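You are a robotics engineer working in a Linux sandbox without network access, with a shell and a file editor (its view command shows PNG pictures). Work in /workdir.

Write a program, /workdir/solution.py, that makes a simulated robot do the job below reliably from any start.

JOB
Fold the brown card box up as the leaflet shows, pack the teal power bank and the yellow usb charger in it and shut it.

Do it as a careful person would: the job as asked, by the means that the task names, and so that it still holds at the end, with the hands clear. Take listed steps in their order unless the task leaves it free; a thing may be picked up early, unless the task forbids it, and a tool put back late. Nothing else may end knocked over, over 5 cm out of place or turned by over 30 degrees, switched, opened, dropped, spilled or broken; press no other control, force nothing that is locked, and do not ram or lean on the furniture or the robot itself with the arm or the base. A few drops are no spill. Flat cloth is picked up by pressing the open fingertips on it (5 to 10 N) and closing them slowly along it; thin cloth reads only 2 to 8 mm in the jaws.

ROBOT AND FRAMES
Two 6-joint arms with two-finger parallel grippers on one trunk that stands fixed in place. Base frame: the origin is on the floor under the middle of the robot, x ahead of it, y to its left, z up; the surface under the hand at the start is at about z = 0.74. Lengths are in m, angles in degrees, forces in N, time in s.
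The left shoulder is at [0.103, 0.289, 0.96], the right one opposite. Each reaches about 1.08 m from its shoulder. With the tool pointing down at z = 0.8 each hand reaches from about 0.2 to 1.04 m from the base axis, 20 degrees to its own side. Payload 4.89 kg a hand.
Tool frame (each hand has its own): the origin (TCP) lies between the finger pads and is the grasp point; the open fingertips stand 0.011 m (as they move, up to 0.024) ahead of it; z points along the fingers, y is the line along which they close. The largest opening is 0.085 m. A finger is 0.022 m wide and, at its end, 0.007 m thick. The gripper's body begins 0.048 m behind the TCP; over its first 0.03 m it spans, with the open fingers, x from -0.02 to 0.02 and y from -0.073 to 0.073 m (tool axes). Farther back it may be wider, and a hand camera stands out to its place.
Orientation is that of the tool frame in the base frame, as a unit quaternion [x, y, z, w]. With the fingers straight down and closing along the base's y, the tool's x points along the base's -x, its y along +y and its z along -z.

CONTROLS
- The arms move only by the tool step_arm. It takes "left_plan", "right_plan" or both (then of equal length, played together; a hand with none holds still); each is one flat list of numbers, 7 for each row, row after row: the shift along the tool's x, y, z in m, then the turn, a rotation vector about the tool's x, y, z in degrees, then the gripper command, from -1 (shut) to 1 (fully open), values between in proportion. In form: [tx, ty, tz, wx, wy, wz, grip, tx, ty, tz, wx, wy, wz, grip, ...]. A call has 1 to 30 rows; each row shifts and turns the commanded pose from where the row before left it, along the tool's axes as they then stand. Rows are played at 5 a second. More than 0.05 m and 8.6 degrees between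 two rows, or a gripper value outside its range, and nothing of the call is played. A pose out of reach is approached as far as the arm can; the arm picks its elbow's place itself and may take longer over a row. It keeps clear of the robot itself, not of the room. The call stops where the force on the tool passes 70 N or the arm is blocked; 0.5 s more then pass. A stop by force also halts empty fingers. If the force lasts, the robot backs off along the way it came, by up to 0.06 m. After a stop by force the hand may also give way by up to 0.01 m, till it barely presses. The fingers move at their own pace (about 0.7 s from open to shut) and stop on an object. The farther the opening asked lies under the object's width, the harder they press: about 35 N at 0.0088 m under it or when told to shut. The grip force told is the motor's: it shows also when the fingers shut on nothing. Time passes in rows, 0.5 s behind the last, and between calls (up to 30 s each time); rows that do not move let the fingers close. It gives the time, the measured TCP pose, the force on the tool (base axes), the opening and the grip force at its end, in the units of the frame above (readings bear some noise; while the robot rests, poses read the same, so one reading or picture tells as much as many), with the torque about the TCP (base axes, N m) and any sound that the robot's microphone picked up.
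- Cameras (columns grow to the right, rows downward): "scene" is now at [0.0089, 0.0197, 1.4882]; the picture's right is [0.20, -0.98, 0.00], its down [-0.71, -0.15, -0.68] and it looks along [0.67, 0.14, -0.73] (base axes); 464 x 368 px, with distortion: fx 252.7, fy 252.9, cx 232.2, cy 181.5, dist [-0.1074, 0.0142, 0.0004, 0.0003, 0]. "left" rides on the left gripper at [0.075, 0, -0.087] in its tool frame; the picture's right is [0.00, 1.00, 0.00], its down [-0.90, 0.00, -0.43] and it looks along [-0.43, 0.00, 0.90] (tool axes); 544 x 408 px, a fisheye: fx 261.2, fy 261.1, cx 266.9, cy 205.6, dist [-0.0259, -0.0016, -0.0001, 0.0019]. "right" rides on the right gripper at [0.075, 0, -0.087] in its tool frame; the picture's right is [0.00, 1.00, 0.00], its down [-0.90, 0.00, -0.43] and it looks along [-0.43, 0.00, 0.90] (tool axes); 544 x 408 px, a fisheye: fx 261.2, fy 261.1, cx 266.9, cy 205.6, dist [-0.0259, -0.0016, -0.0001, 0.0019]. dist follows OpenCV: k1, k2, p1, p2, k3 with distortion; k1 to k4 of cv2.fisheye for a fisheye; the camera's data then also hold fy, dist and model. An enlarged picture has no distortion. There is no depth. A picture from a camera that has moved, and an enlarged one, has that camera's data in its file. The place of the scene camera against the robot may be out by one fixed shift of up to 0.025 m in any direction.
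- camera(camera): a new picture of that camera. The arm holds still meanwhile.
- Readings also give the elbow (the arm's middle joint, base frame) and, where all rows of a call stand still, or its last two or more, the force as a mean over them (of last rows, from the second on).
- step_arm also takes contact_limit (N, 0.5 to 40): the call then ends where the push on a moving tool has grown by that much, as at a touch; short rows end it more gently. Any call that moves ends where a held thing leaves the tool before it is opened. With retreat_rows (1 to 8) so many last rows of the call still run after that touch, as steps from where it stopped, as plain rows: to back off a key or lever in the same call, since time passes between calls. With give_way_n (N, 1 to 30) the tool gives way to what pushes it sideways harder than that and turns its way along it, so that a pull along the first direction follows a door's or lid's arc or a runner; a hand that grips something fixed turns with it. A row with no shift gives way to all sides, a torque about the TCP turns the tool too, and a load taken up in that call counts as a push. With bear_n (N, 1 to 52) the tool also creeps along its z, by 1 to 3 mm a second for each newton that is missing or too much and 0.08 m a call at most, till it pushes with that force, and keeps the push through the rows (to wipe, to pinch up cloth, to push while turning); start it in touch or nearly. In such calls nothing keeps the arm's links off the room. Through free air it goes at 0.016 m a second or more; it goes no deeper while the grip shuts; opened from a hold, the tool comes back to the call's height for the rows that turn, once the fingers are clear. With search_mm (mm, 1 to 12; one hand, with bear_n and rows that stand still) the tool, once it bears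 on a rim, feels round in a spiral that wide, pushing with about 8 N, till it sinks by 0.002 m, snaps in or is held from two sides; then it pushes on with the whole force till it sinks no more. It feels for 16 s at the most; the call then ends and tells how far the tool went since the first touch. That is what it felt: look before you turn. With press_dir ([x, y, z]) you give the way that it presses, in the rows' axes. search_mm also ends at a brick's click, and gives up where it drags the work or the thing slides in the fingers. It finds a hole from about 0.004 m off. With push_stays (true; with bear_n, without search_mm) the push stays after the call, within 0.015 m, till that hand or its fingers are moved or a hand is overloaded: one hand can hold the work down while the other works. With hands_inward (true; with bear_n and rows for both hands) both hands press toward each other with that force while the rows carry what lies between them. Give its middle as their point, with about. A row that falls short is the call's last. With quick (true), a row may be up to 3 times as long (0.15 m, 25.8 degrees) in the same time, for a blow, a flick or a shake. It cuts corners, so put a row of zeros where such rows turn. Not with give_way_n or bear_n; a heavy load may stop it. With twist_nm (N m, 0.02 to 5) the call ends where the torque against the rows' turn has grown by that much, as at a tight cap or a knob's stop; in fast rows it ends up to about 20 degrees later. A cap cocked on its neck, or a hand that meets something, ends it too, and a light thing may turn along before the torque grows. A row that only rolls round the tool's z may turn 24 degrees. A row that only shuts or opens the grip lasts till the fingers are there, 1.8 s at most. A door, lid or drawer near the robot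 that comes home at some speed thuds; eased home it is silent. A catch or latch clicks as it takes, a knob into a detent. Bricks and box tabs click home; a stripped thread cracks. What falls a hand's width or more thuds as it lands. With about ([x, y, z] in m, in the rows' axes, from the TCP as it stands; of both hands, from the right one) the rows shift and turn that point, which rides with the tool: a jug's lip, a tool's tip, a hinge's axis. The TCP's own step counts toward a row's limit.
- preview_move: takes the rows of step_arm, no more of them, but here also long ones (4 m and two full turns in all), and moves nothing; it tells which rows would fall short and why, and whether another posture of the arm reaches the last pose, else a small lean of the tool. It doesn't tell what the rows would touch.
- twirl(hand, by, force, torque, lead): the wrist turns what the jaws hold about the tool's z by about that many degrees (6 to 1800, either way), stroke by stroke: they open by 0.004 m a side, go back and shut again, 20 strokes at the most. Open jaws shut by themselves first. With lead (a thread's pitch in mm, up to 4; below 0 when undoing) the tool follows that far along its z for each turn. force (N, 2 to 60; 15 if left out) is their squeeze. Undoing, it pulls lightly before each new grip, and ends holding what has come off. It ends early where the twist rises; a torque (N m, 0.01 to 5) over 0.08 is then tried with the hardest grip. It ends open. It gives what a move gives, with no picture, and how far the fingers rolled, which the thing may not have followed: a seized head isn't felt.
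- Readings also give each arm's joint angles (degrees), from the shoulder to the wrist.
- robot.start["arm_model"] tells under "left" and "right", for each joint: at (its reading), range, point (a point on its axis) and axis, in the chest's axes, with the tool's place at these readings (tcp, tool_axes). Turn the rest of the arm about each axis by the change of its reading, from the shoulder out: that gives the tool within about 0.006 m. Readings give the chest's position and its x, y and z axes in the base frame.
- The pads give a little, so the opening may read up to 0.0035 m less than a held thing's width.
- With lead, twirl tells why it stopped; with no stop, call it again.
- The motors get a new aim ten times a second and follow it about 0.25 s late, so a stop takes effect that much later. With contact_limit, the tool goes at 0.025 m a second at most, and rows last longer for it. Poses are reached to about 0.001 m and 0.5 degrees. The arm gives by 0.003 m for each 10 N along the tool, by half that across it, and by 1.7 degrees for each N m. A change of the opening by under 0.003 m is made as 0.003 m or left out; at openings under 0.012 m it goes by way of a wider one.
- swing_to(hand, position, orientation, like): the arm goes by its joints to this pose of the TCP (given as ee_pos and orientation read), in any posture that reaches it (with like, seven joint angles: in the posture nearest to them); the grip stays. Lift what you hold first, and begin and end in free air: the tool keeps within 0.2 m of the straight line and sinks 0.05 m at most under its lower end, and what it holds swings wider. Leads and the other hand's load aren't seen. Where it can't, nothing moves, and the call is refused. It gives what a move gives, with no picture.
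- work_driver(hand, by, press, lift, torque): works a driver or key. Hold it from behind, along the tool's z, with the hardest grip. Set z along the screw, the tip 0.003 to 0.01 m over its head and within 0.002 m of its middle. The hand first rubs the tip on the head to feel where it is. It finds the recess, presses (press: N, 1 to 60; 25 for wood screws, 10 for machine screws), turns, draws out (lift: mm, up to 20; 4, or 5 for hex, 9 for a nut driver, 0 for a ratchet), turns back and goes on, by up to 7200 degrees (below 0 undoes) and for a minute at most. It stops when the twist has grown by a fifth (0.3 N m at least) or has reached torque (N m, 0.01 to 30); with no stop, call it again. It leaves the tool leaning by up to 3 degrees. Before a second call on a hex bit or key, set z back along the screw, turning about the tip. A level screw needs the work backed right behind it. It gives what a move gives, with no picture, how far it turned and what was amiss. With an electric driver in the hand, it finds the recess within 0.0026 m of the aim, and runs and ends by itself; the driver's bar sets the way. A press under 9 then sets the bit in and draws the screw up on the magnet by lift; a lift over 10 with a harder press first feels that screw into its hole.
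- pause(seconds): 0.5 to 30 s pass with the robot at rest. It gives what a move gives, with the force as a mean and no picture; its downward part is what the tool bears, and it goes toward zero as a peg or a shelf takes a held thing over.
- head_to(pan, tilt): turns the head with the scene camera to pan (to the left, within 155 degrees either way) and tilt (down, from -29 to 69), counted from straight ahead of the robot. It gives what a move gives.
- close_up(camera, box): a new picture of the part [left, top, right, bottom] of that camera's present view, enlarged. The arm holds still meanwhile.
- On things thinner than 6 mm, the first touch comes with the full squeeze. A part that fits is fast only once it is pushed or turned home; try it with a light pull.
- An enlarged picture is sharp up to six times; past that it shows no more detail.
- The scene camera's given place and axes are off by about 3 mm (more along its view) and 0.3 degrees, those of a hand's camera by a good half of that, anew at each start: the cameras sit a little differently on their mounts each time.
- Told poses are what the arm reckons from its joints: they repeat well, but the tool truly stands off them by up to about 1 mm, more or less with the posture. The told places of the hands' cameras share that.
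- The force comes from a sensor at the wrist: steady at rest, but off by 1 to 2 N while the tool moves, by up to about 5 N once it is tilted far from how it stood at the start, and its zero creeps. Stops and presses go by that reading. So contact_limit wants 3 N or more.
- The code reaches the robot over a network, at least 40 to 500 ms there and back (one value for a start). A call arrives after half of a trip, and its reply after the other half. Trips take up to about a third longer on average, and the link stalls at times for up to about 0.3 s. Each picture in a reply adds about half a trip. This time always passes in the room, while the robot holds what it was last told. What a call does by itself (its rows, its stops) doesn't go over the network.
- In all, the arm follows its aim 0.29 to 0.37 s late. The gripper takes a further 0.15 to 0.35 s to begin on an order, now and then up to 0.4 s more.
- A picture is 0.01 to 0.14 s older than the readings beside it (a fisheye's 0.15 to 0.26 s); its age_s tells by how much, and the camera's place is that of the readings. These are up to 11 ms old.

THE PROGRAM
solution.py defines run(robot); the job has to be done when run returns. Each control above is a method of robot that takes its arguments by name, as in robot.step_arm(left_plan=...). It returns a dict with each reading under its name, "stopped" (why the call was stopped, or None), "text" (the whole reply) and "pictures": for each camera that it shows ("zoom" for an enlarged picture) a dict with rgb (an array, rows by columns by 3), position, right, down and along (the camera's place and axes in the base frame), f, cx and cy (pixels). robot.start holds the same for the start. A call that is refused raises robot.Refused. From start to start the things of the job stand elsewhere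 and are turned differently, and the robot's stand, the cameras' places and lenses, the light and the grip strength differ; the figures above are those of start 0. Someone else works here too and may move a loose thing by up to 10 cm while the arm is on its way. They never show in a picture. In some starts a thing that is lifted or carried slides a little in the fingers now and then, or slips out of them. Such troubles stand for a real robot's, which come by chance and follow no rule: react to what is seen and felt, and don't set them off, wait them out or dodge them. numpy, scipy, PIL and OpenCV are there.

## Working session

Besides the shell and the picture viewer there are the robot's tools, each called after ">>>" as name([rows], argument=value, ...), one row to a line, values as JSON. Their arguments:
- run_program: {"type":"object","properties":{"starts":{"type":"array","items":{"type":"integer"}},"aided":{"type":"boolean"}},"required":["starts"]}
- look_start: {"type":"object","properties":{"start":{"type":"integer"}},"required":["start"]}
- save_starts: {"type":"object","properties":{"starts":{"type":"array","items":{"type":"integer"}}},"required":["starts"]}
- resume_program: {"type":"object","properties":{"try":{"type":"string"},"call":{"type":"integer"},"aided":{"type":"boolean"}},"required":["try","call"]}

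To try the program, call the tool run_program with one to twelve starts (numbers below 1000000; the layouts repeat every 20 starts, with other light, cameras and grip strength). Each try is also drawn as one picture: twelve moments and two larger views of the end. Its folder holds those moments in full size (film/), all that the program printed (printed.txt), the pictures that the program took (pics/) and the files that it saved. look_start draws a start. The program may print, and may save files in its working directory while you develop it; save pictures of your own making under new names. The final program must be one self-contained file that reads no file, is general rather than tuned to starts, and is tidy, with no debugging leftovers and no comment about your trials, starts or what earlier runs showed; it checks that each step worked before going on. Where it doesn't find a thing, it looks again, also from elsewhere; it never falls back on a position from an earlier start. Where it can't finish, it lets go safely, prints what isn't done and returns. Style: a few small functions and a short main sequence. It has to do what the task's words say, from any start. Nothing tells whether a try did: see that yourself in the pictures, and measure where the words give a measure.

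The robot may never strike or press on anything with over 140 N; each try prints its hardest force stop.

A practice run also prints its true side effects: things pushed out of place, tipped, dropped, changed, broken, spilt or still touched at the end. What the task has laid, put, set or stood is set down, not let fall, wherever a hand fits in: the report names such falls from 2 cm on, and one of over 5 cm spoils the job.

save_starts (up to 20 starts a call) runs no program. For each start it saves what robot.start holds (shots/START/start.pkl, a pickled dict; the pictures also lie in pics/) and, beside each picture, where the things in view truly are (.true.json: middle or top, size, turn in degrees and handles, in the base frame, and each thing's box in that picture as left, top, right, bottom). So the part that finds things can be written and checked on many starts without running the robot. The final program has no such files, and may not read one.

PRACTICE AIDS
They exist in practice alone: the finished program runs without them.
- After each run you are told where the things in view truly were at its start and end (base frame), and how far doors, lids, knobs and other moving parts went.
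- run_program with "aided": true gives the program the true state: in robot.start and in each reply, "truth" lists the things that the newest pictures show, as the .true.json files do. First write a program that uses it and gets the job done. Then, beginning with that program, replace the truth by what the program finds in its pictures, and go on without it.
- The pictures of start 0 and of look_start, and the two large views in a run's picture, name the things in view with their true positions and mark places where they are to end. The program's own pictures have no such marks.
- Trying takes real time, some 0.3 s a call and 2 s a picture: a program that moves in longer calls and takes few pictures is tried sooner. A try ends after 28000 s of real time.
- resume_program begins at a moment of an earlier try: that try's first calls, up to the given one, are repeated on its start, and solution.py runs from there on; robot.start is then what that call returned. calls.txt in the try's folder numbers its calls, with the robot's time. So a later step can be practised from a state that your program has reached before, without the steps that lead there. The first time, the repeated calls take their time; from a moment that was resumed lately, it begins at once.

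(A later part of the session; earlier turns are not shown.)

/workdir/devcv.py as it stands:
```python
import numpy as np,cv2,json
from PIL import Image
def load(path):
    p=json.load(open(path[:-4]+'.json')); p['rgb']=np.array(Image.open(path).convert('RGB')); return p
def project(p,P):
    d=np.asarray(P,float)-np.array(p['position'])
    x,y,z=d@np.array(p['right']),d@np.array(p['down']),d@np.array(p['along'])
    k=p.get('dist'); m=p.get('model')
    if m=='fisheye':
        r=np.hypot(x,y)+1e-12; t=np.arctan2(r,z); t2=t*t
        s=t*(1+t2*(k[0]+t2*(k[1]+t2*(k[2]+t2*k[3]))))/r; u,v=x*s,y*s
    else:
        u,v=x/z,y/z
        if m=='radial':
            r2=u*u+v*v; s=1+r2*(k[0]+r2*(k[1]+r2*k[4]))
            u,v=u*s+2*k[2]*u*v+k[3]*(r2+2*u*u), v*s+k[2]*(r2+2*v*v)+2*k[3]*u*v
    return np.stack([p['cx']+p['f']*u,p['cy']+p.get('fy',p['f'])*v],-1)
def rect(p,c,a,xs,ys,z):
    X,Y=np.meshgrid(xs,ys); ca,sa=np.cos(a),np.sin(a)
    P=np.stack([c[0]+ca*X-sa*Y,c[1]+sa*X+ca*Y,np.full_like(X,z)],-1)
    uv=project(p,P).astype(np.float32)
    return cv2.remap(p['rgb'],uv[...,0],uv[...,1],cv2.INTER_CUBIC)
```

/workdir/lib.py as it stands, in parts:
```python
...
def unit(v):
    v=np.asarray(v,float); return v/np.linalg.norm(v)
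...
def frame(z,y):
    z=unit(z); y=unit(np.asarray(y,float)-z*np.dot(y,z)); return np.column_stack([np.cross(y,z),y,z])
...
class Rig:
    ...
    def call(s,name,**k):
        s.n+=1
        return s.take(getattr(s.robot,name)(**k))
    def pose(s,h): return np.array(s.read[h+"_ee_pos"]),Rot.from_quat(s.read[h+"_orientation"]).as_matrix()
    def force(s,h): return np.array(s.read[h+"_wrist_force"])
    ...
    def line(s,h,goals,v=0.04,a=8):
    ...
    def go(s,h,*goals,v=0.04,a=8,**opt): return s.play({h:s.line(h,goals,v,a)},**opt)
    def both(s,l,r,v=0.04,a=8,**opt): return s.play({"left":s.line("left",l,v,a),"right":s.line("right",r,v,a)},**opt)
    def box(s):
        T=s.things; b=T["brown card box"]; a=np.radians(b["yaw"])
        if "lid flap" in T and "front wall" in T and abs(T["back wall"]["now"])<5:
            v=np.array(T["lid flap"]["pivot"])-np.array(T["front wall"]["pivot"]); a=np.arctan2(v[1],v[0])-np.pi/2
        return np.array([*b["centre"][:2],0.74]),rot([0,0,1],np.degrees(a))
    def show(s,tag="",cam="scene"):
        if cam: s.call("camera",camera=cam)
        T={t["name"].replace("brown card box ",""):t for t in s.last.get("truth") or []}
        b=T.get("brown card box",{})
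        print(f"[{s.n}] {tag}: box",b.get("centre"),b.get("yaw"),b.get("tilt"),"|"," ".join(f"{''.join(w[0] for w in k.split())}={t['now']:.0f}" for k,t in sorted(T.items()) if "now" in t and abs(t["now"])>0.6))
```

>>> run_program(starts=[2], aided=true)

```text
start 2: the program ran to its end; ended at 49 s after 41 calls; force stops 0; side effects: none; picture: runs/003_start2/film.png
truly, at the start (base frame, m): brown card box middle [0.596, 0.05, 0.741], turned 176.0 degrees; teal power bank middle [0.582, 0.302, 0.751], turned -12.0 degrees; brown card box inside top [0.595, 0.048, 0.743], turned 176.0 degrees; yellow usb charger middle [0.497, -0.273, 0.751], turned 12.0 degrees; brown card box lid flap middle [0.579, -0.195, 0.741], turned to 0.0 degrees (shut 90.0, open 0.0); brown card box lid middle [0.584, -0.118, 0.741], turned to -0.0 degrees (shut 90.0, open 0.0); brown card box inner wall middle [0.605, 0.188, 0.741], turned to 0.0 degrees (shut 90.0, open 0.0); brown card box right lid wing middle [0.475, -0.113, 0.741], turned to 0.0 degrees (shut 90.0, open 0.0); brown card box left lid wing middle [0.692, -0.128, 0.741], turned to 0.0 degrees (shut 90.0, open 0.0); brown card box wall top middle [0.603, 0.162, 0.741], turned to -0.0 degrees (shut 90.0, open 0.0); brown card box left front ear middle [0.72, 0.131, 0.741], turned to -0.0 degrees (shut 90.0, open 0.0); brown card box back wall middle [0.59, -0.037, 0.741], turned to -0.0 degrees (shut 90.0, open 0.0); brown card box front wall middle [0.601, 0.137, 0.741], turned to -0.0 degrees (shut 90.0, open 0.0); brown card box right back ear middle [0.471, -0.028, 0.741], turned to 0.0 degrees (shut 90.0, open 0.0); brown card box left back ear middle [0.708, -0.044, 0.741], turned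 to 0.0 degrees (shut 90.0, open 0.0); brown card box right front ear middle [0.483, 0.147, 0.741], turned to -0.0 degrees (shut 90.0, open 0.0)
truly, at the end (base frame, m): brown card box middle [0.596, 0.05, 0.742], turned 176.0 degrees; teal power bank middle [0.582, 0.302, 0.751], turned -12.0 degrees; brown card box inside top [0.595, 0.048, 0.743], turned 176.0 degrees; yellow usb charger middle [0.497, -0.273, 0.751], turned 12.0 degrees; brown card box back wall middle [0.59, -0.037, 0.742], turned to -0.0 degrees (shut 90.0, open 0.0); brown card box right back ear middle [0.471, -0.028, 0.742], turned to 0.0 degrees (shut 90.0, open 0.0); brown card box lid middle [0.584, -0.118, 0.742], turned to -0.0 degrees (shut 90.0, open 0.0); brown card box right side middle [0.477, 0.058, 0.742], turned to 0.0 degrees (shut 90.0, open 0.0); brown card box right lid wing middle [0.475, -0.113, 0.742], turned to 0.0 degrees (shut 90.0, open 0.0); brown card box front wall middle [0.601, 0.137, 0.742], turned to 0.0 degrees (shut 90.0, open 0.0); brown card box left back ear middle [0.708, -0.044, 0.742], turned to 0.0 degrees (shut 90.0, open 0.0); brown card box right front ear middle [0.483, 0.147, 0.742], turned to 0.0 degrees (shut 90.0, open 0.0); brown card box wall top middle [0.603, 0.162, 0.742], turned to -0.0 degrees (shut 90.0, open 0.0); brown card box left side middle [0.714, 0.042, 0.742], turned to 0.0 degrees (shut 90.0, open 0.0); brown card box lid flap middle [0.579, -0.195, 0.741], turned to -0.0 degrees (shut 90.0, open 0.0); brown card box left lid wing middle [0.692, -0.128, 0.742], turned to 0.0 degrees (shut 90.0, open 0.0)
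truly, parts that move: brown card box lid flap turns from 90 (shut) to 0 (open) degrees: 0 at the start, 0 to 0 on the way, -0 at the end; brown card box lid turns from 90 (shut) to 0 (open) degrees: -0 at the start, -0 to -0 on the way, -0 at the end; brown card box inner wall turns from 90 (shut) to 0 (open) degrees: 0 at the start, 0 to 0 on the way, -0 at the end; brown card box right lid wing turns from 90 (shut) to 0 (open) degrees: 0 at the start, 0 to 0 on the way, 0 at the end; brown card box left lid wing turns from 90 (shut) to 0 (open) degrees: 0 at the start, 0 to 0 on the way, 0 at the end; brown card box wall top turns from 90 (shut) to 0 (open) degrees: -0 at the start, -0 to -0 on the way, -0 at the end; brown card box left front ear turns from 90 (shut) to 0 (open) degrees: -0 at the start, -0 to -0 on the way, 0 at the end; brown card box back wall turns from 90 (shut) to 0 (open) degrees: -0 at the start, -0 to -0 on the way, -0 at the end
25   0.7669] [0.6093 0.25   0.7672] [-0.3 -0.2  0.2]
[0.6096 0.25   0.7659] [0.6094 0.2499 0.7663] [-0.3  0.4  0.2]
[0.6096 0.25   0.7649] [0.6093 0.2498 0.765 ] [-0.3  0.1  0.4]
[0.6096 0.25   0.7639] [0.6091 0.25   0.7639] [-0.3 -0.1  0.3]
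[0.6096 0.25   0.7629] [0.6091 0.2499 0.7636] [-0.4 -0.3  2.4]
[0.6096 0.25   0.7619] [0.6091 0.2499 0.7636] [-1.3 -0.1  5.7]
[0.6096 0.25   0.7609] [0.6091 0.2499 0.7636] [-2.   0.   8.1]
[0.6096 0.25   0.7599] [0.6091 0.2499 0.7636] [-2.6  0.  10.9]
[0.6096 0.25   0.7589] [0.6091 0.2499 0.7635] [-3.   0.3 13. ]
[0.6097 0.2495 0.82  ] [0.6097 0.25   0.8196] [-0.3  0.4 -0.3]
[0.596 0.05  0.775] [0.5961 0.0497 0.7744]
  stopped: stopped in row 11 (left hand): the force on the tool changed by as much as was asked; the commanded pose now lies on the row's line, as far along as the tool got
card time_s: 28.0
left_ee_pos: [0.5967, 0.0497, 0.7668]
left_orientation: [0.001, 1.0, -0.001, -0.001]
left_wrist_force: [0.1, 0.3, 0.6]
left_wrist_torque: [-0.05, 0.02, 0.01]
left_grip_width: 0.0
left_finger_force: 27.0
left_joint angles: [22.7, 38.8, 0.0, 97.3, 136.1, 89.9, 22.7]
left_elbow: [0.303, 0.3109, 1.2911]
right_ee_pos: [0.5004, -0.2498, 0.95]
right_orientation: [0.001, 1.0, 0.0, 0.0]
right_wrist_force: [0.2, 0.5, -0.4]
right_wrist_torque: [-0.06, 0.02, 0.0]
right_grip_width: 0.0
right_finger_force: 21.7
right_joint angles: [4.7, 1.5, 0.0, 117.9, 119.5, 90.0, 4.7]
right_elbow: [0.071, -0.4121, 1.3852]
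left joints allow a turn about the tool's z of: [190.0, -150.0]
chest position: [0.0, -0.0002, 0.9599]
chest axes: [[1.0, 0.0, 0.0], [0.0, 1.0, 0.0], [0.0, 0.0, 1.0]]
head pan, tilt: [3.9, 52.8]
stopped in row 11 (left hand): the force on the tool changed by as much as was asked; the commanded pose now lies on the row's line, as far along as the tool got
[0.5967 0.0497 0.7718] [0.5966 0.0499 0.7719] [-0.2  0.  -0.2]
[0.5967 0.0497 0.7698] [0.5965 0.0499 0.77  ] [-0.2  0.2  0.7]
[0.5967 0.0497 0.7688] [0.5964 0.0499 0.7689] [-0.1  0.3  0.2]
[0.5967 0.0497 0.7678] [0.5962 0.0498 0.7679] [0.  0.  0.3]
[0.5967 0.0497 0.7668] [0.5964 0.05   0.7671] [ 0.1 -0.6  0.6]
[0.5967 0.0497 0.7658] [0.5964 0.05   0.7668] [-0.5 -0.3  2.7]
[0.5967 0.0497 0.7648] [0.5964 0.05   0.7667] [-1.2  0.3  5.3]
[0.5967 0.0497 0.7638] [0.5964 0.05   0.7667] [-1.9  0.5  7.5]
[0.5967 0.0497 0.7628] [0.5964 0.05   0.7666] [-2.1  0.9  9.9]
[0.5967 0.0497 0.7618] [0.5964 0.05   0.7666] [-3.   1.5 12.2]
[0.596 0.05  0.82 ] [0.5958 0.0501 0.8199] [-0.3  0.  -0.4]
```

```bash
cd /workdir; head -c 2500 runs/003_start2/printed.txt; ls runs/003_start2/pics | grep png; python3 -c "
from devcv import *
import glob
fs=sorted(glob.glob('runs/003_start2/pics/*zoom.png'))
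a=np.radians(176.0)
xs=np.arange(0.16,-0.16,-0.00035)[::-1]; ys=np.arange(0.28,-0.18,-0.00035)
acc=0;w=0
for f in fs:
    p=load(f); im=rect(p,[0.596,0.05],a,xs,ys,0.743).astype(float); m=(im.sum(2)>0)
    m=cv2.erode(m.astype(np.uint8),np.ones((9,9)))[...,None]
    acc=np.where(m>0,im,acc)
im=np.ascontiguousarray(acc.astype(np.uint8))
for x in range(-150,151,10): cv2.line(im,(int((x/1000+0.16)/0.00035),0),(int((x/1000+0.16)/0.00035),14 if x%50==0 else 6),(255,0,0))
for y in range(-170,271,10): cv2.line(im,(0,int((0.28-y/1000)/0.00035)),(14 if y%50==0 else 6,int((0.28-y/1000)/0.00035)),(255,0,0))
Image.fromarray(im).save('pics/blank.png')
"
```

```text
time_s: 3.0
left_ee_pos: [0.4995, 0.3504, 1.0002]
left_orientation: [0.001, 1.0, -0.001, -0.001]
left_wrist_force: [0.0, 0.3, 0.3]
left_wrist_torque: [-0.04, 0.02, -0.01]
left_grip_width: 0.0
left_finger_force: 30.0
left_joint angles: [-8.6, -5.6, 0.0, 116.6, 110.9, 89.9, -8.7]
left_elbow: [0.0199, 0.4069, 1.3831]
right_ee_pos: [0.6226, -0.0057, 0.9298]
right_orientation: [-0.002, 0.975, 0.0, -0.221]
right_wrist_force: [1.7, -0.5, -1.4]
right_wrist_torque: [0.07, 0.27, -0.05]
right_grip_width: 0.0853
right_finger_force: 0.1
right_joint angles: [22.1, 44.4, 0.0, 56.6, 77.2, 80.8, 19.8]
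right_elbow: [0.3331, -0.3021, 1.264]
left joints allow a turn about the tool's z of: [160.0, -180.0]
right joints allow a turn about the tool's z of: [150.0, -190.0]
chest position: [0.0, -0.0002, 0.9599]
chest axes: [[1.0, 0.0, 0.0], [0.0, 1.0, 0.0], [0.0, 0.0, 1.0]]
head pan, tilt: [3.9, 52.8]
dict_keys(['stopped', 'text', 'time_s', 'left_ee_pos', 'left_orientation', 'left_wrist_force', 'left_wrist_torque', 'left_grip_width', 'left_finger_force', 'left_joint angles', 'left_elbow', 'right_ee_pos', 'right_orientation', 'right_wrist_force', 'right_wrist_torque', 'right_grip_width', 'right_finger_force', 'right_joint angles', 'right_elbow', "left joints allow a turn about the tool's z of", "right joints allow a turn about the tool's z of", 'chest position', 'chest axes', 'head pan, tilt', 'truth', 'pictures']) dict_keys([])
taken dict_keys(['stopped', 'text', 'taken', 'truth', 'pictures'])
[0.6097 0.2495 0.775 ] [0.6093 0.2499 0.775 ]
  stopped: stopped in row 14 (left hand): the force on the tool changed by as much as was asked; the commanded pose now lies on the row's line, as far along as the tool got
table time_s: 12.4
left_ee_pos: [0.6096, 0.25, 0.7639]
left_orientation: [0.001, 1.0, -0.001, -0.001]
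left_wrist_force: [-0.2, 0.2, 1.0]
left_wrist_torque: [-0.04, -0.01, 0.01]
left_grip_width: 0.0
left_finger_force: 29.7
left_joint angles: [3.7, 32.0, 0.0, 111.3, 143.3, 89.9, 3.6]
left_elbow: [0.2849, 0.399, 1.32]
right_ee_pos: [0.5004, -0.2498, 0.95]
right_orientation: [0.001, 1.0, 0.0, 0.0]
right_wrist_force: [-0.1, 0.1, -0.8]
right_wrist_torque: [0.0, -0.02, -0.02]
right_grip_width: 0.0
right_finger_force: 22.3
right_joint angles: [4.7, 1.5, 0.0, 117.9, 119.5, 90.0, 4.7]
right_elbow: [0.071, -0.4121, 1.3852]
left joints allow a turn about the tool's z of: [170.0, -170.0]
chest position: [0.0, -0.0002, 0.9599]
chest axes: [[1.0, 0.0, 0.0], [0.0, 1.0, 0.0], [0.0, 0.0, 1.0]]
000_left.png
000_right.png
000_scene.png
002_right.png
003_zoom.png
004_zoom.png
005_zoom.png
006_zoom.png
043_right.png
045_right.png
048_right.png
049_left.png
```

View /workdir/pics/blank.png

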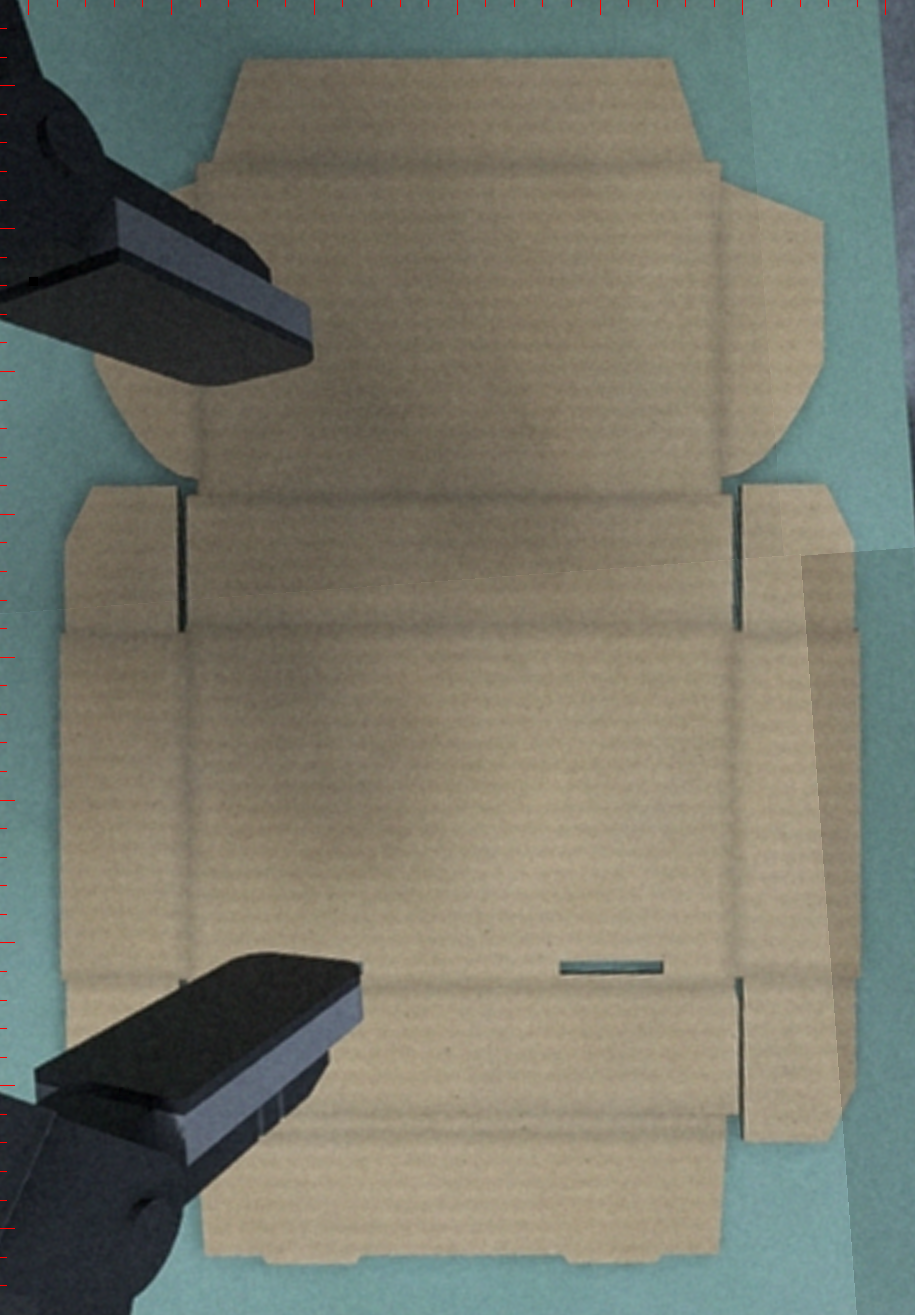

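```bash
cd /workdir
python3 -c "
from PIL import Image
im=Image.new('RGB',(544*2,408*2))
for j,k in enumerate(['043_right','045_right','048_right','049_left']):
    im.paste(Image.open(f'runs/003_start2/pics/{k}.png').point(lambda v:int(255*(v/255)**0.6)),(544*(j%2),408*(j//2)))
im.save('pics/t.png')"
```

```text
(no output)
```

View /workdir/pics/t.png

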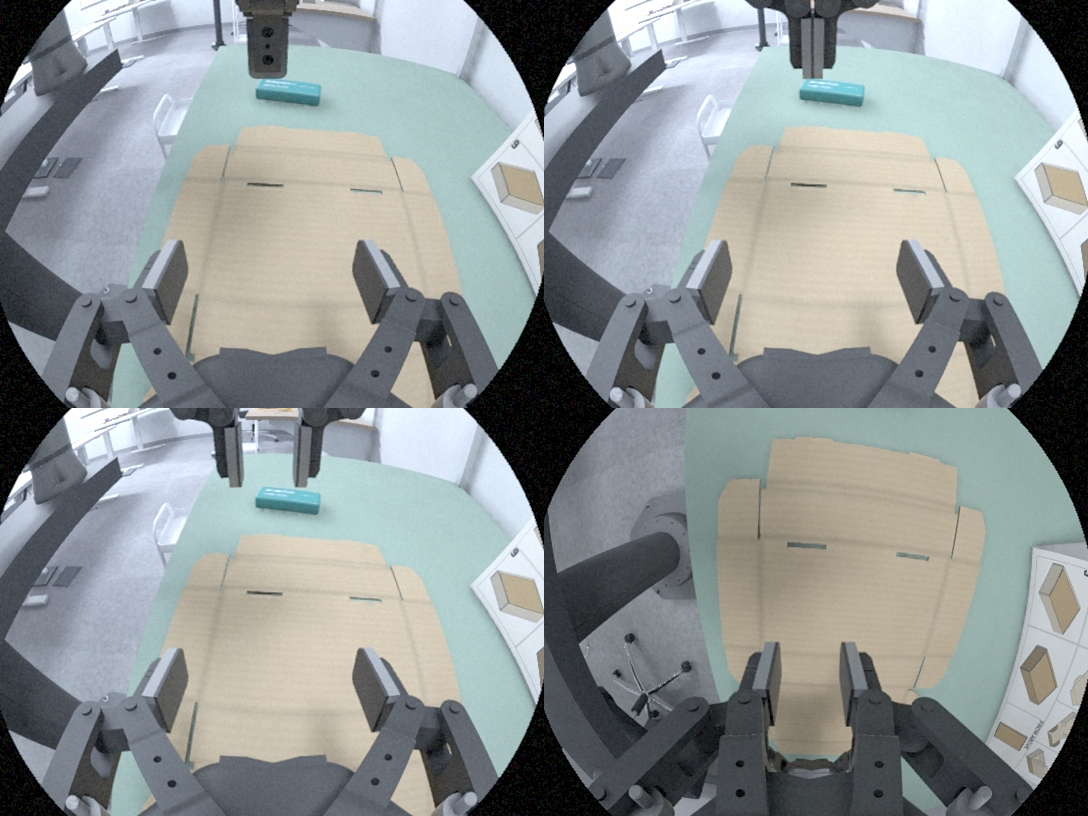

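```bash
cd /workdir; cat >> lib.py <<'E'
def tipz(w): return 0.0236-0.0572+np.sqrt(0.0575**2-(w/2-0.0057)**2)
def corners(w,t=0.0075):
    return np.array([[x,y,tipz(w)] for x in (-0.011,0.011) for y in (-w/2-t,w/2+t)])
class Box:
    def __init__(s,c,B): s.c=np.array(c,float); s.B=B
    def P(s,x,y,z): return s.c+s.B@np.array([x,y,z])/1000
    def R(s,z,y): return s.B@frame(z,y)
    def Rx(s,z,x):
        z=unit(z); return s.B@frame(z,np.cross(z,x))
    def at(s,xyz,R,w=0.0,pt=(0,0,0)):
        """pose with tool point pt (mm from the middle of the fingertips' end) at box point xyz"""
        return (s.P(*xyz)-R@(np.array(pt)/1000+[0,0,tipz(w)]),R,w)
def lean(dirx,diry,deg):
    """finger direction when the hand leans toward (dirx,diry) by deg"""
    d=unit([dirx,diry,0]); a=np.radians(deg)
    return -d*np.sin(a)-np.array([0,0,np.cos(a)])
E
cat > e2.py <<'E'
def run(robot):
    g=Rig(robot); b=Box(*g.box())
    H=b.Rx(lean(0,-1,35),[0,-1,0])
    F=b.Rx(lean(0,1,0),[1,0,0])
    g.both([b.at((0,-30,100),H,0,(11,0,0))],[b.at((155,20,100),F,0,(-11,0,0))])
    g.both([b.at((0,-30,8),H,0,(11,0,0))],[b.at((150,20,8),F,0,(-11,0,0))],v=0.02)
    g.go("left",b.at((0,-30,-2),H,0,(11,0,0)),v=0.002); print("hold",g.force("left"))
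    g.go("right",b.at((150,20,0.7),F,0,(-11,0,0)),v=0.002); print(g.force("right"))
    g.show("start")
    for x in (143,142,141,140,139):
        g.go("right",b.at((x,20,0.7),F,0,(-11,0,0)),v=0.002); print(x,g.force("right"),g.force("left"))
    for a in (3,6,10,15,20,30,45):
        r=np.radians(a)
        g.go("right",b.at((96.5+43*np.cos(r),20,0.7+min(20,44*np.sin(r))),F,0,(-11,0,0)),v=0.002); print(a,g.force("right"),g.force("left")); g.show(a,None)
    g.show("45")
    for a in (60,90,105,120,135,150,165):
        r=np.radians(a)
        if a<=90: pt=(98+44*np.cos(r),20,20)
        elif a<=135: pt=(98-18.5*np.tan(r-np.pi/2),20,20)
        else: pt=(96.5+28*np.cos(r),20,3+28*np.sin(r))
        g.go("right",b.at((80 if a>135 else pt[0],20,20),F,0,(-11,0,0)),b.at(pt,F,0,(-11,0,0)),v=0.004); print(a,g.force("right"),g.force("left")); g.show(f"held {a}")
        g.go("right",b.at((90 if a>90 else pt[0],20,20),F,0,(-11,0,0)),b.at((145,20,10),F,0,(-11,0,0)),v=0.006); g.show(f"   free {a}")
        g.call("pause",seconds=10); g.show("      later",None)
E
./mk e2.py
```

```text
(no output)
```

>>> run_program(starts=[2], aided=true)

```text
start 2: the program ran to its end; ended at 146 s after 53 calls; force stops 0; side effects: set box is still touched; picture: runs/004_start2/film.png
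truly, at the start (base frame, m): brown card box middle [0.596, 0.05, 0.741], turned 176.0 degrees; teal power bank middle [0.582, 0.302, 0.751], turned -12.0 degrees; brown card box inside top [0.595, 0.048, 0.743], turned 176.0 degrees; yellow usb charger middle [0.497, -0.273, 0.751], turned 12.0 degrees; brown card box lid flap middle [0.579, -0.195, 0.741], turned to 0.0 degrees (shut 90.0, open 0.0); brown card box lid middle [0.584, -0.118, 0.741], turned to -0.0 degrees (shut 90.0, open 0.0); brown card box inner wall middle [0.605, 0.188, 0.741], turned to 0.0 degrees (shut 90.0, open 0.0); brown card box right lid wing middle [0.475, -0.113, 0.741], turned to 0.0 degrees (shut 90.0, open 0.0); brown card box left lid wing middle [0.692, -0.128, 0.741], turned to 0.0 degrees (shut 90.0, open 0.0); brown card box wall top middle [0.603, 0.162, 0.741], turned to -0.0 degrees (shut 90.0, open 0.0); brown card box left front ear middle [0.72, 0.131, 0.741], turned to -0.0 degrees (shut 90.0, open 0.0); brown card box back wall middle [0.59, -0.037, 0.741], turned to -0.0 degrees (shut 90.0, open 0.0); brown card box front wall middle [0.601, 0.137, 0.741], turned to -0.0 degrees (shut 90.0, open 0.0); brown card box right back ear middle [0.471, -0.028, 0.741], turned to 0.0 degrees (shut 90.0, open 0.0); brown card box left back ear middle [0.708, -0.044, 0.741], turned to 0.0 degrees (shut 90.0, open 0.0); brown card box right front ear middle [0.483, 0.147, 0.741], turned to -0.0 degrees (shut 90.0, open 0.0)
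truly, at the end (base frame, m): brown card box middle [0.597, 0.05, 0.741], turned 176.0 degrees; teal power bank middle [0.582, 0.302, 0.751], turned -12.0 degrees; brown card box inside top [0.597, 0.048, 0.743], turned 176.0 degrees; yellow usb charger middle [0.497, -0.273, 0.751], turned 12.0 degrees; brown card box right side middle [0.478, 0.058, 0.742], turned to 1.2 degrees (shut 90.0, open 0.0); brown card box front wall middle [0.603, 0.137, 0.742], turned to 0.0 degrees (shut 90.0, open 0.0); brown card box wall top middle [0.604, 0.163, 0.742], turned to -0.0 degrees (shut 90.0, open 0.0); brown card box right back ear middle [0.473, -0.028, 0.742], turned to 0.0 degrees (shut 90.0, open 0.0); brown card box inner wall middle [0.606, 0.188, 0.742], turned to -0.0 degrees (shut 90.0, open 0.0); brown card box right front ear middle [0.484, 0.147, 0.742], turned to -0.0 degrees (shut 90.0, open 0.0); brown card box back wall middle [0.592, -0.037, 0.741], turned to 0.0 degrees (shut 90.0, open 0.0); brown card box left side middle [0.716, 0.043, 0.742], turned to 0.0 degrees (shut 90.0, open 0.0); brown card box left front ear middle [0.722, 0.132, 0.742], turned to 0.0 degrees (shut 90.0, open 0.0); brown card box right lid wing middle [0.478, -0.114, 0.742], turned to 0.0 degrees (shut 90.0, open 0.0); brown card box left back ear middle [0.71, -0.043, 0.742], turned to 0.0 degrees (shut 90.0, open 0.0); brown card box lid middle [0.586, -0.118, 0.741], turned to -0.0 degrees (shut 90.0, open 0.0)
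truly, parts that move: brown card box lid flap turns from 90 (shut) to 0 (open) degrees: 0 at the start, 0 to 0 on the way, 0 at the end; brown card box lid turns from 90 (shut) to 0 (open) degrees: -0 at the start, -0 to -0 on the way, -0 at the end; brown card box inner wall turns from 90 (shut) to 0 (open) degrees: 0 at the start, 0 to 0 on the way, -0 at the end; brown card box right lid wing turns from 90 (shut) to 0 (open) degrees: 0 at the start, 0 to 0 on the way, 0 at the end; brown card box left lid wing turns from 90 (shut) to 0 (open) degrees: 0 at the start, 0 to 0 on the way, 0 at the end; brown card box wall top turns from 90 (shut) to 0 (open) degrees: -0 at the start, -0 to -0 on the way, -0 at the end; brown card box left front ear turns from 90 (shut) to 0 (open) degrees: -0 at the start, -0 to -0 on the way, 0 at the end; brown card box back wall turns from 90 (shut) to 0 (open) degrees: -0 at the start, -0 to -0 on the way, 0 at the end
hold [-2.9 -0.7 13.7]
[ 0.4 -0.3 -0.4]
[5] start: box [0.596, 0.05, 0.741] 176.0 0 | 
143 [-0.6  0.1 -0.7] [-3.1 -0.7 13.8]
142 [-0.5  0.5 -0.5] [-2.9 -0.5 13.7]
141 [-3.   0.8 -0.2] [-2.8 -0.6 13.5]
140 [-4.1  0.2 -0.2] [-1.6 -0.3 13.5]
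139 [-5.   0.1 -0.2] [-0.4 -0.2 13.5]
3 [-3.3  1.1 -1.7] [-0.6 -0.3 13.4]
[11] 3: box [0.597, 0.05, 0.741] 176.0 0 | rs=2
6 [-3.   0.8 -1.2] [-0.5 -0.4 13.3]
[12] 6: box [0.597, 0.05, 0.741] 176.0 0 | rs=2
10 [ 0.2  0.5 -0.7] [-0.6 -0.2 13.2]
[13] 10: box [0.597, 0.05, 0.741] 176.0 0 | rs=1
15 [-0.4  0.6 -0.6] [-0.6 -0.2 13.6]
[14] 15: box [0.597, 0.05, 0.741] 176.0 0 | rs=1
20 [ 0.3 -0.2 -1. ] [-0.3 -0.2 13.5]
[15] 20: box [0.597, 0.05, 0.741] 176.0 0 | rs=1
30 [ 0.1  0.2 -1. ] [-0.3 -0.4 13.7]
[16] 30: box [0.597, 0.05, 0.741] 176.0 0 | rs=1
45 [-0.1 -0.1 -0.1] [-0.7 -0.4 13.5]
[17] 45: box [0.597, 0.05, 0.741] 176.0 0 | rs=1
[18] 45: box [0.597, 0.05, 0.741] 176.0 0 | rs=1
60 [ 0.3 -0.1 -0.7] [-0.4 -0.6 13.3]
[20] held 60: box [0.597, 0.05, 0.741] 176.0 0 | rs=1
[22]    free 60: box [0.597, 0.05, 0.741] 176.0 0 | rs=1
[23]       later: box [0.597, 0.05, 0.741] 176.0 0 | rs=1
90 [ 0.1 -0.4 -0.5] [-0.4 -0.5 13.2]
[25] held 90: box [0.597, 0.05, 0.741] 176.0 0 | rs=1
[27]    free 90: box [0.597, 0.05, 0.741] 176.0 0 | rs=1
[28]       later: box [0.597, 0.05, 0.741] 176.0 0 | rs=1
105 [ 0.2  0.2 -0.6] [-0.6 -0.4 13.4]
[30] held 105: box [0.597, 0.05, 0.741] 176.0 0 | rs=1
[32]    free 105: box [0.597, 0.05, 0.741] 176.0 0 | rs=1
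[33]       later: box [0.597, 0.05, 0.741] 176.0 0 | rs=1
120 [0.1 0.4 0.2] [-0.3 -0.5 13.5]
[35] held 120: box [0.597, 0.05, 0.741] 176.0 0 | rs=1
[37]    free 120: box [0.597, 0.05, 0.741] 176.0 0 | rs=1
[38]       later: box [0.597, 0.05, 0.741] 176.0 0 | rs=1
135 [ 0.   0.5 -0.8] [-0.2 -0.7 13.6]
[40] held 135: box [0.597, 0.05, 0.741] 176.0 0 | rs=1
[42]    free 135: box [0.597, 0.05, 0.741] 176.0 0 | rs=1
[43]       later: box [0.597, 0.05, 0.741] 176.0 0 | rs=1
150 [ 0.2 -0.4 -0.6] [-0.3 -0.7 13.7]
[45] held 150: box [0.597, 0.05, 0.741] 176.0 0 | rs=1
[47]    free 150: box [0.597, 0.05, 0.741] 176.0 0 | rs=1
[48]       later: box [0.597, 0.05, 0.741] 176.0 0 | rs=1
165 [-0.2 -0.1  0. ] [-0.4 -0.3 14.1]
[50] held 165: box [0.597, 0.05, 0.741] 176.0 0 | rs=1
[52]    free 165: box [0.597, 0.05, 0.741] 176.0 0 | rs=1
[53]       later: box [0.597, 0.05, 0.741] 176.0 0 | rs=1
```

```bash
cd /workdir; cat $(ls -d runs/* | tail -1)/printed.txt
```

```text
hold [-2.9 -0.7 13.7]
[ 0.4 -0.3 -0.4]
[5] start: box [0.596, 0.05, 0.741] 176.0 0 | 
143 [-0.6  0.1 -0.7] [-3.1 -0.7 13.8]
142 [-0.5  0.5 -0.5] [-2.9 -0.5 13.7]
141 [-3.   0.8 -0.2] [-2.8 -0.6 13.5]
140 [-4.1  0.2 -0.2] [-1.6 -0.3 13.5]
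139 [-5.   0.1 -0.2] [-0.4 -0.2 13.5]
3 [-3.3  1.1 -1.7] [-0.6 -0.3 13.4]
[11] 3: box [0.597, 0.05, 0.741] 176.0 0 | rs=2
6 [-3.   0.8 -1.2] [-0.5 -0.4 13.3]
[12] 6: box [0.597, 0.05, 0.741] 176.0 0 | rs=2
10 [ 0.2  0.5 -0.7] [-0.6 -0.2 13.2]
[13] 10: box [0.597, 0.05, 0.741] 176.0 0 | rs=1
15 [-0.4  0.6 -0.6] [-0.6 -0.2 13.6]
[14] 15: box [0.597, 0.05, 0.741] 176.0 0 | rs=1
20 [ 0.3 -0.2 -1. ] [-0.3 -0.2 13.5]
[15] 20: box [0.597, 0.05, 0.741] 176.0 0 | rs=1
30 [ 0.1  0.2 -1. ] [-0.3 -0.4 13.7]
[16] 30: box [0.597, 0.05, 0.741] 176.0 0 | rs=1
45 [-0.1 -0.1 -0.1] [-0.7 -0.4 13.5]
[17] 45: box [0.597, 0.05, 0.741] 176.0 0 | rs=1
[18] 45: box [0.597, 0.05, 0.741] 176.0 0 | rs=1
60 [ 0.3 -0.1 -0.7] [-0.4 -0.6 13.3]
[20] held 60: box [0.597, 0.05, 0.741] 176.0 0 | rs=1
[22]    free 60: box [0.597, 0.05, 0.741] 176.0 0 | rs=1
[23]       later: box [0.597, 0.05, 0.741] 176.0 0 | rs=1
90 [ 0.1 -0.4 -0.5] [-0.4 -0.5 13.2]
[25] held 90: box [0.597, 0.05, 0.741] 176.0 0 | rs=1
[27]    free 90: box [0.597, 0.05, 0.741] 176.0 0 | rs=1
[28]       later: box [0.597, 0.05, 0.741] 176.0 0 | rs=1
105 [ 0.2  0.2 -0.6] [-0.6 -0.4 13.4]
[30] held 105: box [0.597, 0.05, 0.741] 176.0 0 | rs=1
[32]    free 105: box [0.597, 0.05, 0.741] 176.0 0 | rs=1
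[33]       later: box [0.597, 0.05, 0.741] 176.0 0 | rs=1
120 [0.1 0.4 0.2] [-0.3 -0.5 13.5]
[35] held 120: box [0.597, 0.05, 0.741] 176.0 0 | rs=1
[37]    free 120: box [0.597, 0.05, 0.741] 176.0 0 | rs=1
[38]       later: box [0.597, 0.05, 0.741] 176.0 0 | rs=1
135 [ 0.   0.5 -0.8] [-0.2 -0.7 13.6]
[40] held 135: box [0.597, 0.05, 0.741] 176.0 0 | rs=1
[42]    free 135: box [0.597, 0.05, 0.741] 176.0 0 | rs=1
[43]       later: box [0.597, 0.05, 0.741] 176.0 0 | rs=1
150 [ 0.2 -0.4 -0.6] [-0.3 -0.7 13.7]
[45] held 150: box [0.597, 0.05, 0.741] 176.0 0 | rs=1
[47]    free 150: box [0.597, 0.05, 0.741] 176.0 0 | rs=1
[48]       later: box [0.597, 0.05, 0.741] 176.0 0 | rs=1
165 [-0.2 -0.1  0. ] [-0.4 -0.3 14.1]
[50] held 165: box [0.597, 0.05, 0.741] 176.0 0 | rs=1
[52]    free 165: box [0.597, 0.05, 0.741] 176.0 0 | rs=1
[53]       later: box [0.597, 0.05, 0.741] 176.0 0 | rs=1
```

```bash
cd /workdir
cat > e3.py <<'E'
def run(robot):
    g=Rig(robot); b=Box(*g.box())
    H=b.Rx(lean(0,-1,35),[0,-1,0])
    F=b.Rx(lean(0,1,0),[1,0,0])
    g.both([b.at((0,-10,100),H,0,(11,0,0))],[b.at((155,20,100),F,0,(-11,0,0))])
    g.both([b.at((0,-10,8),H,0,(11,0,0))],[b.at((150,20,8),F,0,(-11,0,0))],v=0.02)
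    g.go("left",b.at((0,-10,-7),H,0,(11,0,0)),v=0.002); print("hold",g.force("left"))
    g.go("right",b.at((150,20,0.7),F,0,(-11,0,0)),v=0.002); print(g.force("right"))
    g.show("start")
    def rep(t,k="right side"): print(t,g.force("right"),g.force("left"),(b.B.T@(g.pose("right")[0]-b.c)*1000).round(1),g.things[k]["now"],g.things["brown card box"]["centre"])
    for x in (141,139,137):
        g.go("right",b.at((x,20,0.7),F,0,(-11,0,0)),v=0.002); rep(x)
    for a in (1,2,3,4,6,10,15,20,30,45):
        r=np.radians(a)
        g.go("right",b.at((96.5+40.5*np.cos(r),20,0.7+min(20,44*np.sin(r))),F,0,(-11,0,0)),v=0.002); rep(a)
    g.go("right",b.at((150,20,20),F,0,(-11,0,0)));rep("free")
    g.go("right",b.at((150,20,100),F,0,(-11,0,0)))
    F=b.R(lean(-1,0,-4),[-1,0,0]); W=0.085; pt=(0,42.5,0)
    print(F)
    g.go("right",b.at((-150,20,100),F,W,pt)); g.show("p2")
    g.go("right",b.at((-150,20,10),F,W,pt),b.at((-150,20,0.7),F,W,pt),v=0.01)
    for x in (143,141,139,137):
        g.go("right",b.at((-x,20,0.7),F,W,pt),v=0.002); rep(x,"left side")
    for a in (1,2,3,4,6,10,15,20,30,45):
        r=np.radians(a)
        g.go("right",b.at((-96.5-40.5*np.cos(r),20,0.7+min(20,44*np.sin(r))),F,W,pt),v=0.002); rep(a,"left side")
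E
./mk e3.py
```

```text
(no output)
```

>>> run_program(starts=[2], aided=true)

```text
start 2: the program ran to its end; ended at 47 s after 37 calls; force stops 0; side effects: set box is still touched; picture: runs/005_start2/film.png
truly, at the start (base frame, m): brown card box middle [0.596, 0.05, 0.741], turned 176.0 degrees; teal power bank middle [0.582, 0.302, 0.751], turned -12.0 degrees; brown card box inside top [0.595, 0.048, 0.743], turned 176.0 degrees; yellow usb charger middle [0.497, -0.273, 0.751], turned 12.0 degrees; brown card box lid flap middle [0.579, -0.195, 0.741], turned to 0.0 degrees (shut 90.0, open 0.0); brown card box lid middle [0.584, -0.118, 0.741], turned to -0.0 degrees (shut 90.0, open 0.0); brown card box inner wall middle [0.605, 0.188, 0.741], turned to 0.0 degrees (shut 90.0, open 0.0); brown card box right lid wing middle [0.475, -0.113, 0.741], turned to 0.0 degrees (shut 90.0, open 0.0); brown card box left lid wing middle [0.692, -0.128, 0.741], turned to 0.0 degrees (shut 90.0, open 0.0); brown card box wall top middle [0.603, 0.162, 0.741], turned to -0.0 degrees (shut 90.0, open 0.0); brown card box left front ear middle [0.72, 0.131, 0.741], turned to -0.0 degrees (shut 90.0, open 0.0); brown card box back wall middle [0.59, -0.037, 0.741], turned to -0.0 degrees (shut 90.0, open 0.0); brown card box front wall middle [0.601, 0.137, 0.741], turned to -0.0 degrees (shut 90.0, open 0.0); brown card box right back ear middle [0.471, -0.028, 0.741], turned to 0.0 degrees (shut 90.0, open 0.0); brown card box left back ear middle [0.708, -0.044, 0.741], turned to 0.0 degrees (shut 90.0, open 0.0); brown card box right front ear middle [0.483, 0.147, 0.741], turned to -0.0 degrees (shut 90.0, open 0.0)
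truly, at the end (base frame, m): brown card box middle [0.598, 0.05, 0.741], turned 176.0 degrees; teal power bank middle [0.582, 0.302, 0.751], turned -12.0 degrees; brown card box inside top [0.598, 0.049, 0.743], turned 176.0 degrees; yellow usb charger middle [0.497, -0.273, 0.751], turned 12.0 degrees; brown card box left side middle [0.717, 0.043, 0.741], turned to 0.0 degrees (shut 90.0, open 0.0); brown card box front wall middle [0.604, 0.137, 0.742], turned to 0.0 degrees (shut 90.0, open 0.0); brown card box left back ear middle [0.712, -0.043, 0.742], turned to 0.0 degrees (shut 90.0, open 0.0); brown card box wall top middle [0.606, 0.163, 0.742], turned to -0.0 degrees (shut 90.0, open 0.0); brown card box back wall middle [0.593, -0.036, 0.741], turned to 0.0 degrees (shut 90.0, open 0.0); brown card box left front ear middle [0.723, 0.132, 0.742], turned to 0.0 degrees (shut 90.0, open 0.0); brown card box right side middle [0.48, 0.058, 0.742], turned to 1.0 degrees (shut 90.0, open 0.0); brown card box inner wall middle [0.607, 0.188, 0.742], turned to -0.0 degrees (shut 90.0, open 0.0); brown card box right front ear middle [0.485, 0.147, 0.742], turned to 0.0 degrees (shut 90.0, open 0.0); brown card box left lid wing middle [0.696, -0.127, 0.742], turned to 0.0 degrees (shut 90.0, open 0.0); brown card box right back ear middle [0.474, -0.028, 0.742], turned to 0.0 degrees (shut 90.0, open 0.0); brown card box lid middle [0.588, -0.118, 0.742], turned to -0.0 degrees (shut 90.0, open 0.0)
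truly, parts that move: brown card box lid flap turns from 90 (shut) to 0 (open) degrees: 0 at the start, 0 to 0 on the way, 0 at the end; brown card box lid turns from 90 (shut) to 0 (open) degrees: -0 at the start, -0 to -0 on the way, -0 at the end; brown card box inner wall turns from 90 (shut) to 0 (open) degrees: 0 at the start, 0 to 0 on the way, -0 at the end; brown card box right lid wing turns from 90 (shut) to 0 (open) degrees: 0 at the start, 0 to 0 on the way, 0 at the end; brown card box left lid wing turns from 90 (shut) to 0 (open) degrees: 0 at the start, 0 to 0 on the way, 0 at the end; brown card box wall top turns from 90 (shut) to 0 (open) degrees: -0 at the start, -0 to -0 on the way, -0 at the end; brown card box left front ear turns from 90 (shut) to 0 (open) degrees: -0 at the start, -0 to -0 on the way, 0 at the end; brown card box back wall turns from 90 (shut) to 0 (open) degrees: -0 at the start, -0 to -0 on the way, 0 at the end
hold [-5.8 -0.4 22.9]
[ 0.3 -0.6  0.9]
[5] start: box [0.596, 0.05, 0.741] 176.0 0 | 
141 [-2.2  0.3  0. ] [-5.4 -0.4 22.9] [153.3  19.8  23.9] 0.0 [0.596, 0.05, 0.741]
139 [-4.7  0.  -0.4] [-3.3 -0.3 22.4] [151.6  19.6  24.1] 0.0 [0.597, 0.05, 0.741]
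137 [-6.9 -0.4 -0.7] [-1.1  0.7 21.3] [150.4  19.5  24.2] 0.0 [0.598, 0.05, 0.741]
1 [-7.3 -0.1 -0.2] [-1.3  0.6 21.6] [150.3  19.5  24.2] -0.0 [0.598, 0.05, 0.741]
2 [-6.1  0.3 -1.3] [-1.2  0.6 21.7] [150.3  19.5  25. ] 0.8 [0.598, 0.05, 0.741]
3 [-5.8  0.3 -1.2] [-1.2  0.4 21.9] [150.2  19.6  25.4] 1.5 [0.598, 0.05, 0.741]
4 [-5.9  0.1 -1.6] [-1.2  0.7 21.7] [150.2  19.7  26.3] 2.7 [0.598, 0.05, 0.741]
6 [-5.7  0.3 -1.3] [-0.8  0.6 21.5] [150.2  19.5  27.8] 4.3 [0.598, 0.05, 0.741]
10 [-0.1  0.5 -0.6] [-1.   0.4 21.8] [147.1  20.3  31.8] 1.1 [0.598, 0.05, 0.741]
15 [-0.1 -0.3 -0.9] [-1.4  0.5 21.8] [146.9  20.   35.6] 1.1 [0.598, 0.05, 0.741]
20 [ 0.3  0.7 -0.8] [-1.2  0.6 22. ] [145.9  19.8  39. ] 1.0 [0.598, 0.05, 0.741]
30 [-0.1  0.2 -1. ] [-1.3  0.4 22.1] [143.1  19.4  43.7] 1.0 [0.598, 0.05, 0.741]
45 [ 0.3  0.5 -0.7] [-1.2  0.3 22. ] [136.5  19.5  44.5] 1.0 [0.598, 0.05, 0.741]
free [-0.1 -0.4 -0.8] [-0.9  0.7 21.8] [161.5  19.9  43.7] 1.0 [0.598, 0.05, 0.741]
[[ 0.0686  0.9952  0.0696]
 [ 0.9976 -0.0684 -0.0048]
 [ 0.      0.0698 -0.9976]]
[22] p2: box [0.598, 0.05, 0.741] 176.0 0 | rs=1
143 [-2.4 -0.6 11. ] [ 0.1  0.9 20.9] [-99.2  19.8  12.7] 0.0 [0.599, 0.05, 0.741]
141 [-1.6 -1.4 10.3] [-0.1  0.8 21.1] [-97.4  19.9  11.9] 0.0 [0.599, 0.05, 0.741]
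139 [ 0.1 -0.8  9.5] [-0.4  1.  20.9] [-96.4  20.   11.9] -0.0 [0.599, 0.05, 0.741]
137 [ 2.7 -0.2  8.6] [-0.4  0.6 21.1] [-94.9  20.1  11.9] -0.0 [0.599, 0.05, 0.741]
1 [3.3 0.  6.7] [-0.5  0.6 21.7] [-94.4  20.2  11.9] -0.0 [0.599, 0.05, 0.741]
2 [2.3 0.  5.2] [-0.8  0.5 21.5] [-94.4  20.2  12. ] -0.0 [0.599, 0.05, 0.741]
3 [2.3 0.1 3.7] [-0.7  0.6 21.6] [-94.5  19.9  12.1] 0.0 [0.598, 0.05, 0.741]
4 [2.  0.3 2. ] [-0.6  0.7 21.7] [-94.2  20.   13.1] 0.0 [0.598, 0.05, 0.741]
6 [1.8 0.6 1.9] [-0.8  0.9 21.4] [-93.3  19.9  13.2] 0.0 [0.598, 0.05, 0.741]
10 [1.3 0.  0.1] [-0.4  0.6 21.4] [-92.9  20.2  15.9] 0.0 [0.598, 0.05, 0.741]
15 [ 0.2  0.5 -1.1] [-0.6  0.5 22. ] [-91.8  20.3  19.5] 0.0 [0.598, 0.05, 0.741]
20 [ 0.3  0.9 -1.1] [-1.1  0.5 21.6] [-91.   20.3  23. ] 0.0 [0.598, 0.05, 0.741]
30 [ 0.4  0.7 -0.7] [-0.8  0.8 21.7] [-88.3  19.9  27.9] 0.0 [0.598, 0.05, 0.741]
45 [ 0.  -0.1 -0.2] [-0.7  0.7 21.8] [-81.1  19.9  27.8] 0.0 [0.598, 0.05, 0.741]
```

```bash
cd /workdir; cat > e4.py <<'E'
def run(robot):
    g=Rig(robot); b=Box(*g.box())
    H=b.Rx(lean(0,-1,35),[0,-1,0])
    g.go("left",b.at((0,-30,100),H,0,(11,0,0)),b.at((0,-30,8),H,0,(11,0,0)))
    g.go("left",b.at((0,-30,-7),H,0,(11,0,0)),v=0.002); print("hold",g.force("left"))
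    def rep(t,k): print(t,g.force("right"),(b.B.T@(g.pose("right")[0]-b.c)*1000).round(1),g.things[k]["now"])
    for name,s,F,W,pt,z0 in (("pad",-1,b.R(lean(-1,0,6),[-1,0,0]),0.085,(0,42.5,0),1.0),("back",1,b.R(lean(1,0,4),[-1,0,0]),0.0,(0,7.5,0),1.3)):
        k="right side" if s>0 else "left side"
        g.go("right",b.at((s*150,30,100),F,W,pt)); g.show(name)
        g.go("right",b.at((s*150,30,10),F,W,pt),b.at((s*150,30,z0),F,W,pt),v=0.01)
        for x in (143,141,139,137):
            g.go("right",b.at((s*x,30,z0),F,W,pt),v=0.002); rep(x,k)
        for a in (1,2,3,4,5,6,7,8,10,12,15,20,30,45):
            r=np.radians(a)
            g.go("right",b.at((s*(96.5+40.5*np.cos(r)),30,z0+min(20,44*np.sin(r))),F,W,pt),v=0.001); rep(a,k)
        g.go("right",b.at((s*150,30,20),F,W,pt),b.at((s*150,30,100),F,W,pt));rep("free",k)
E
./mk e4.py
```

```text
(no output)
```

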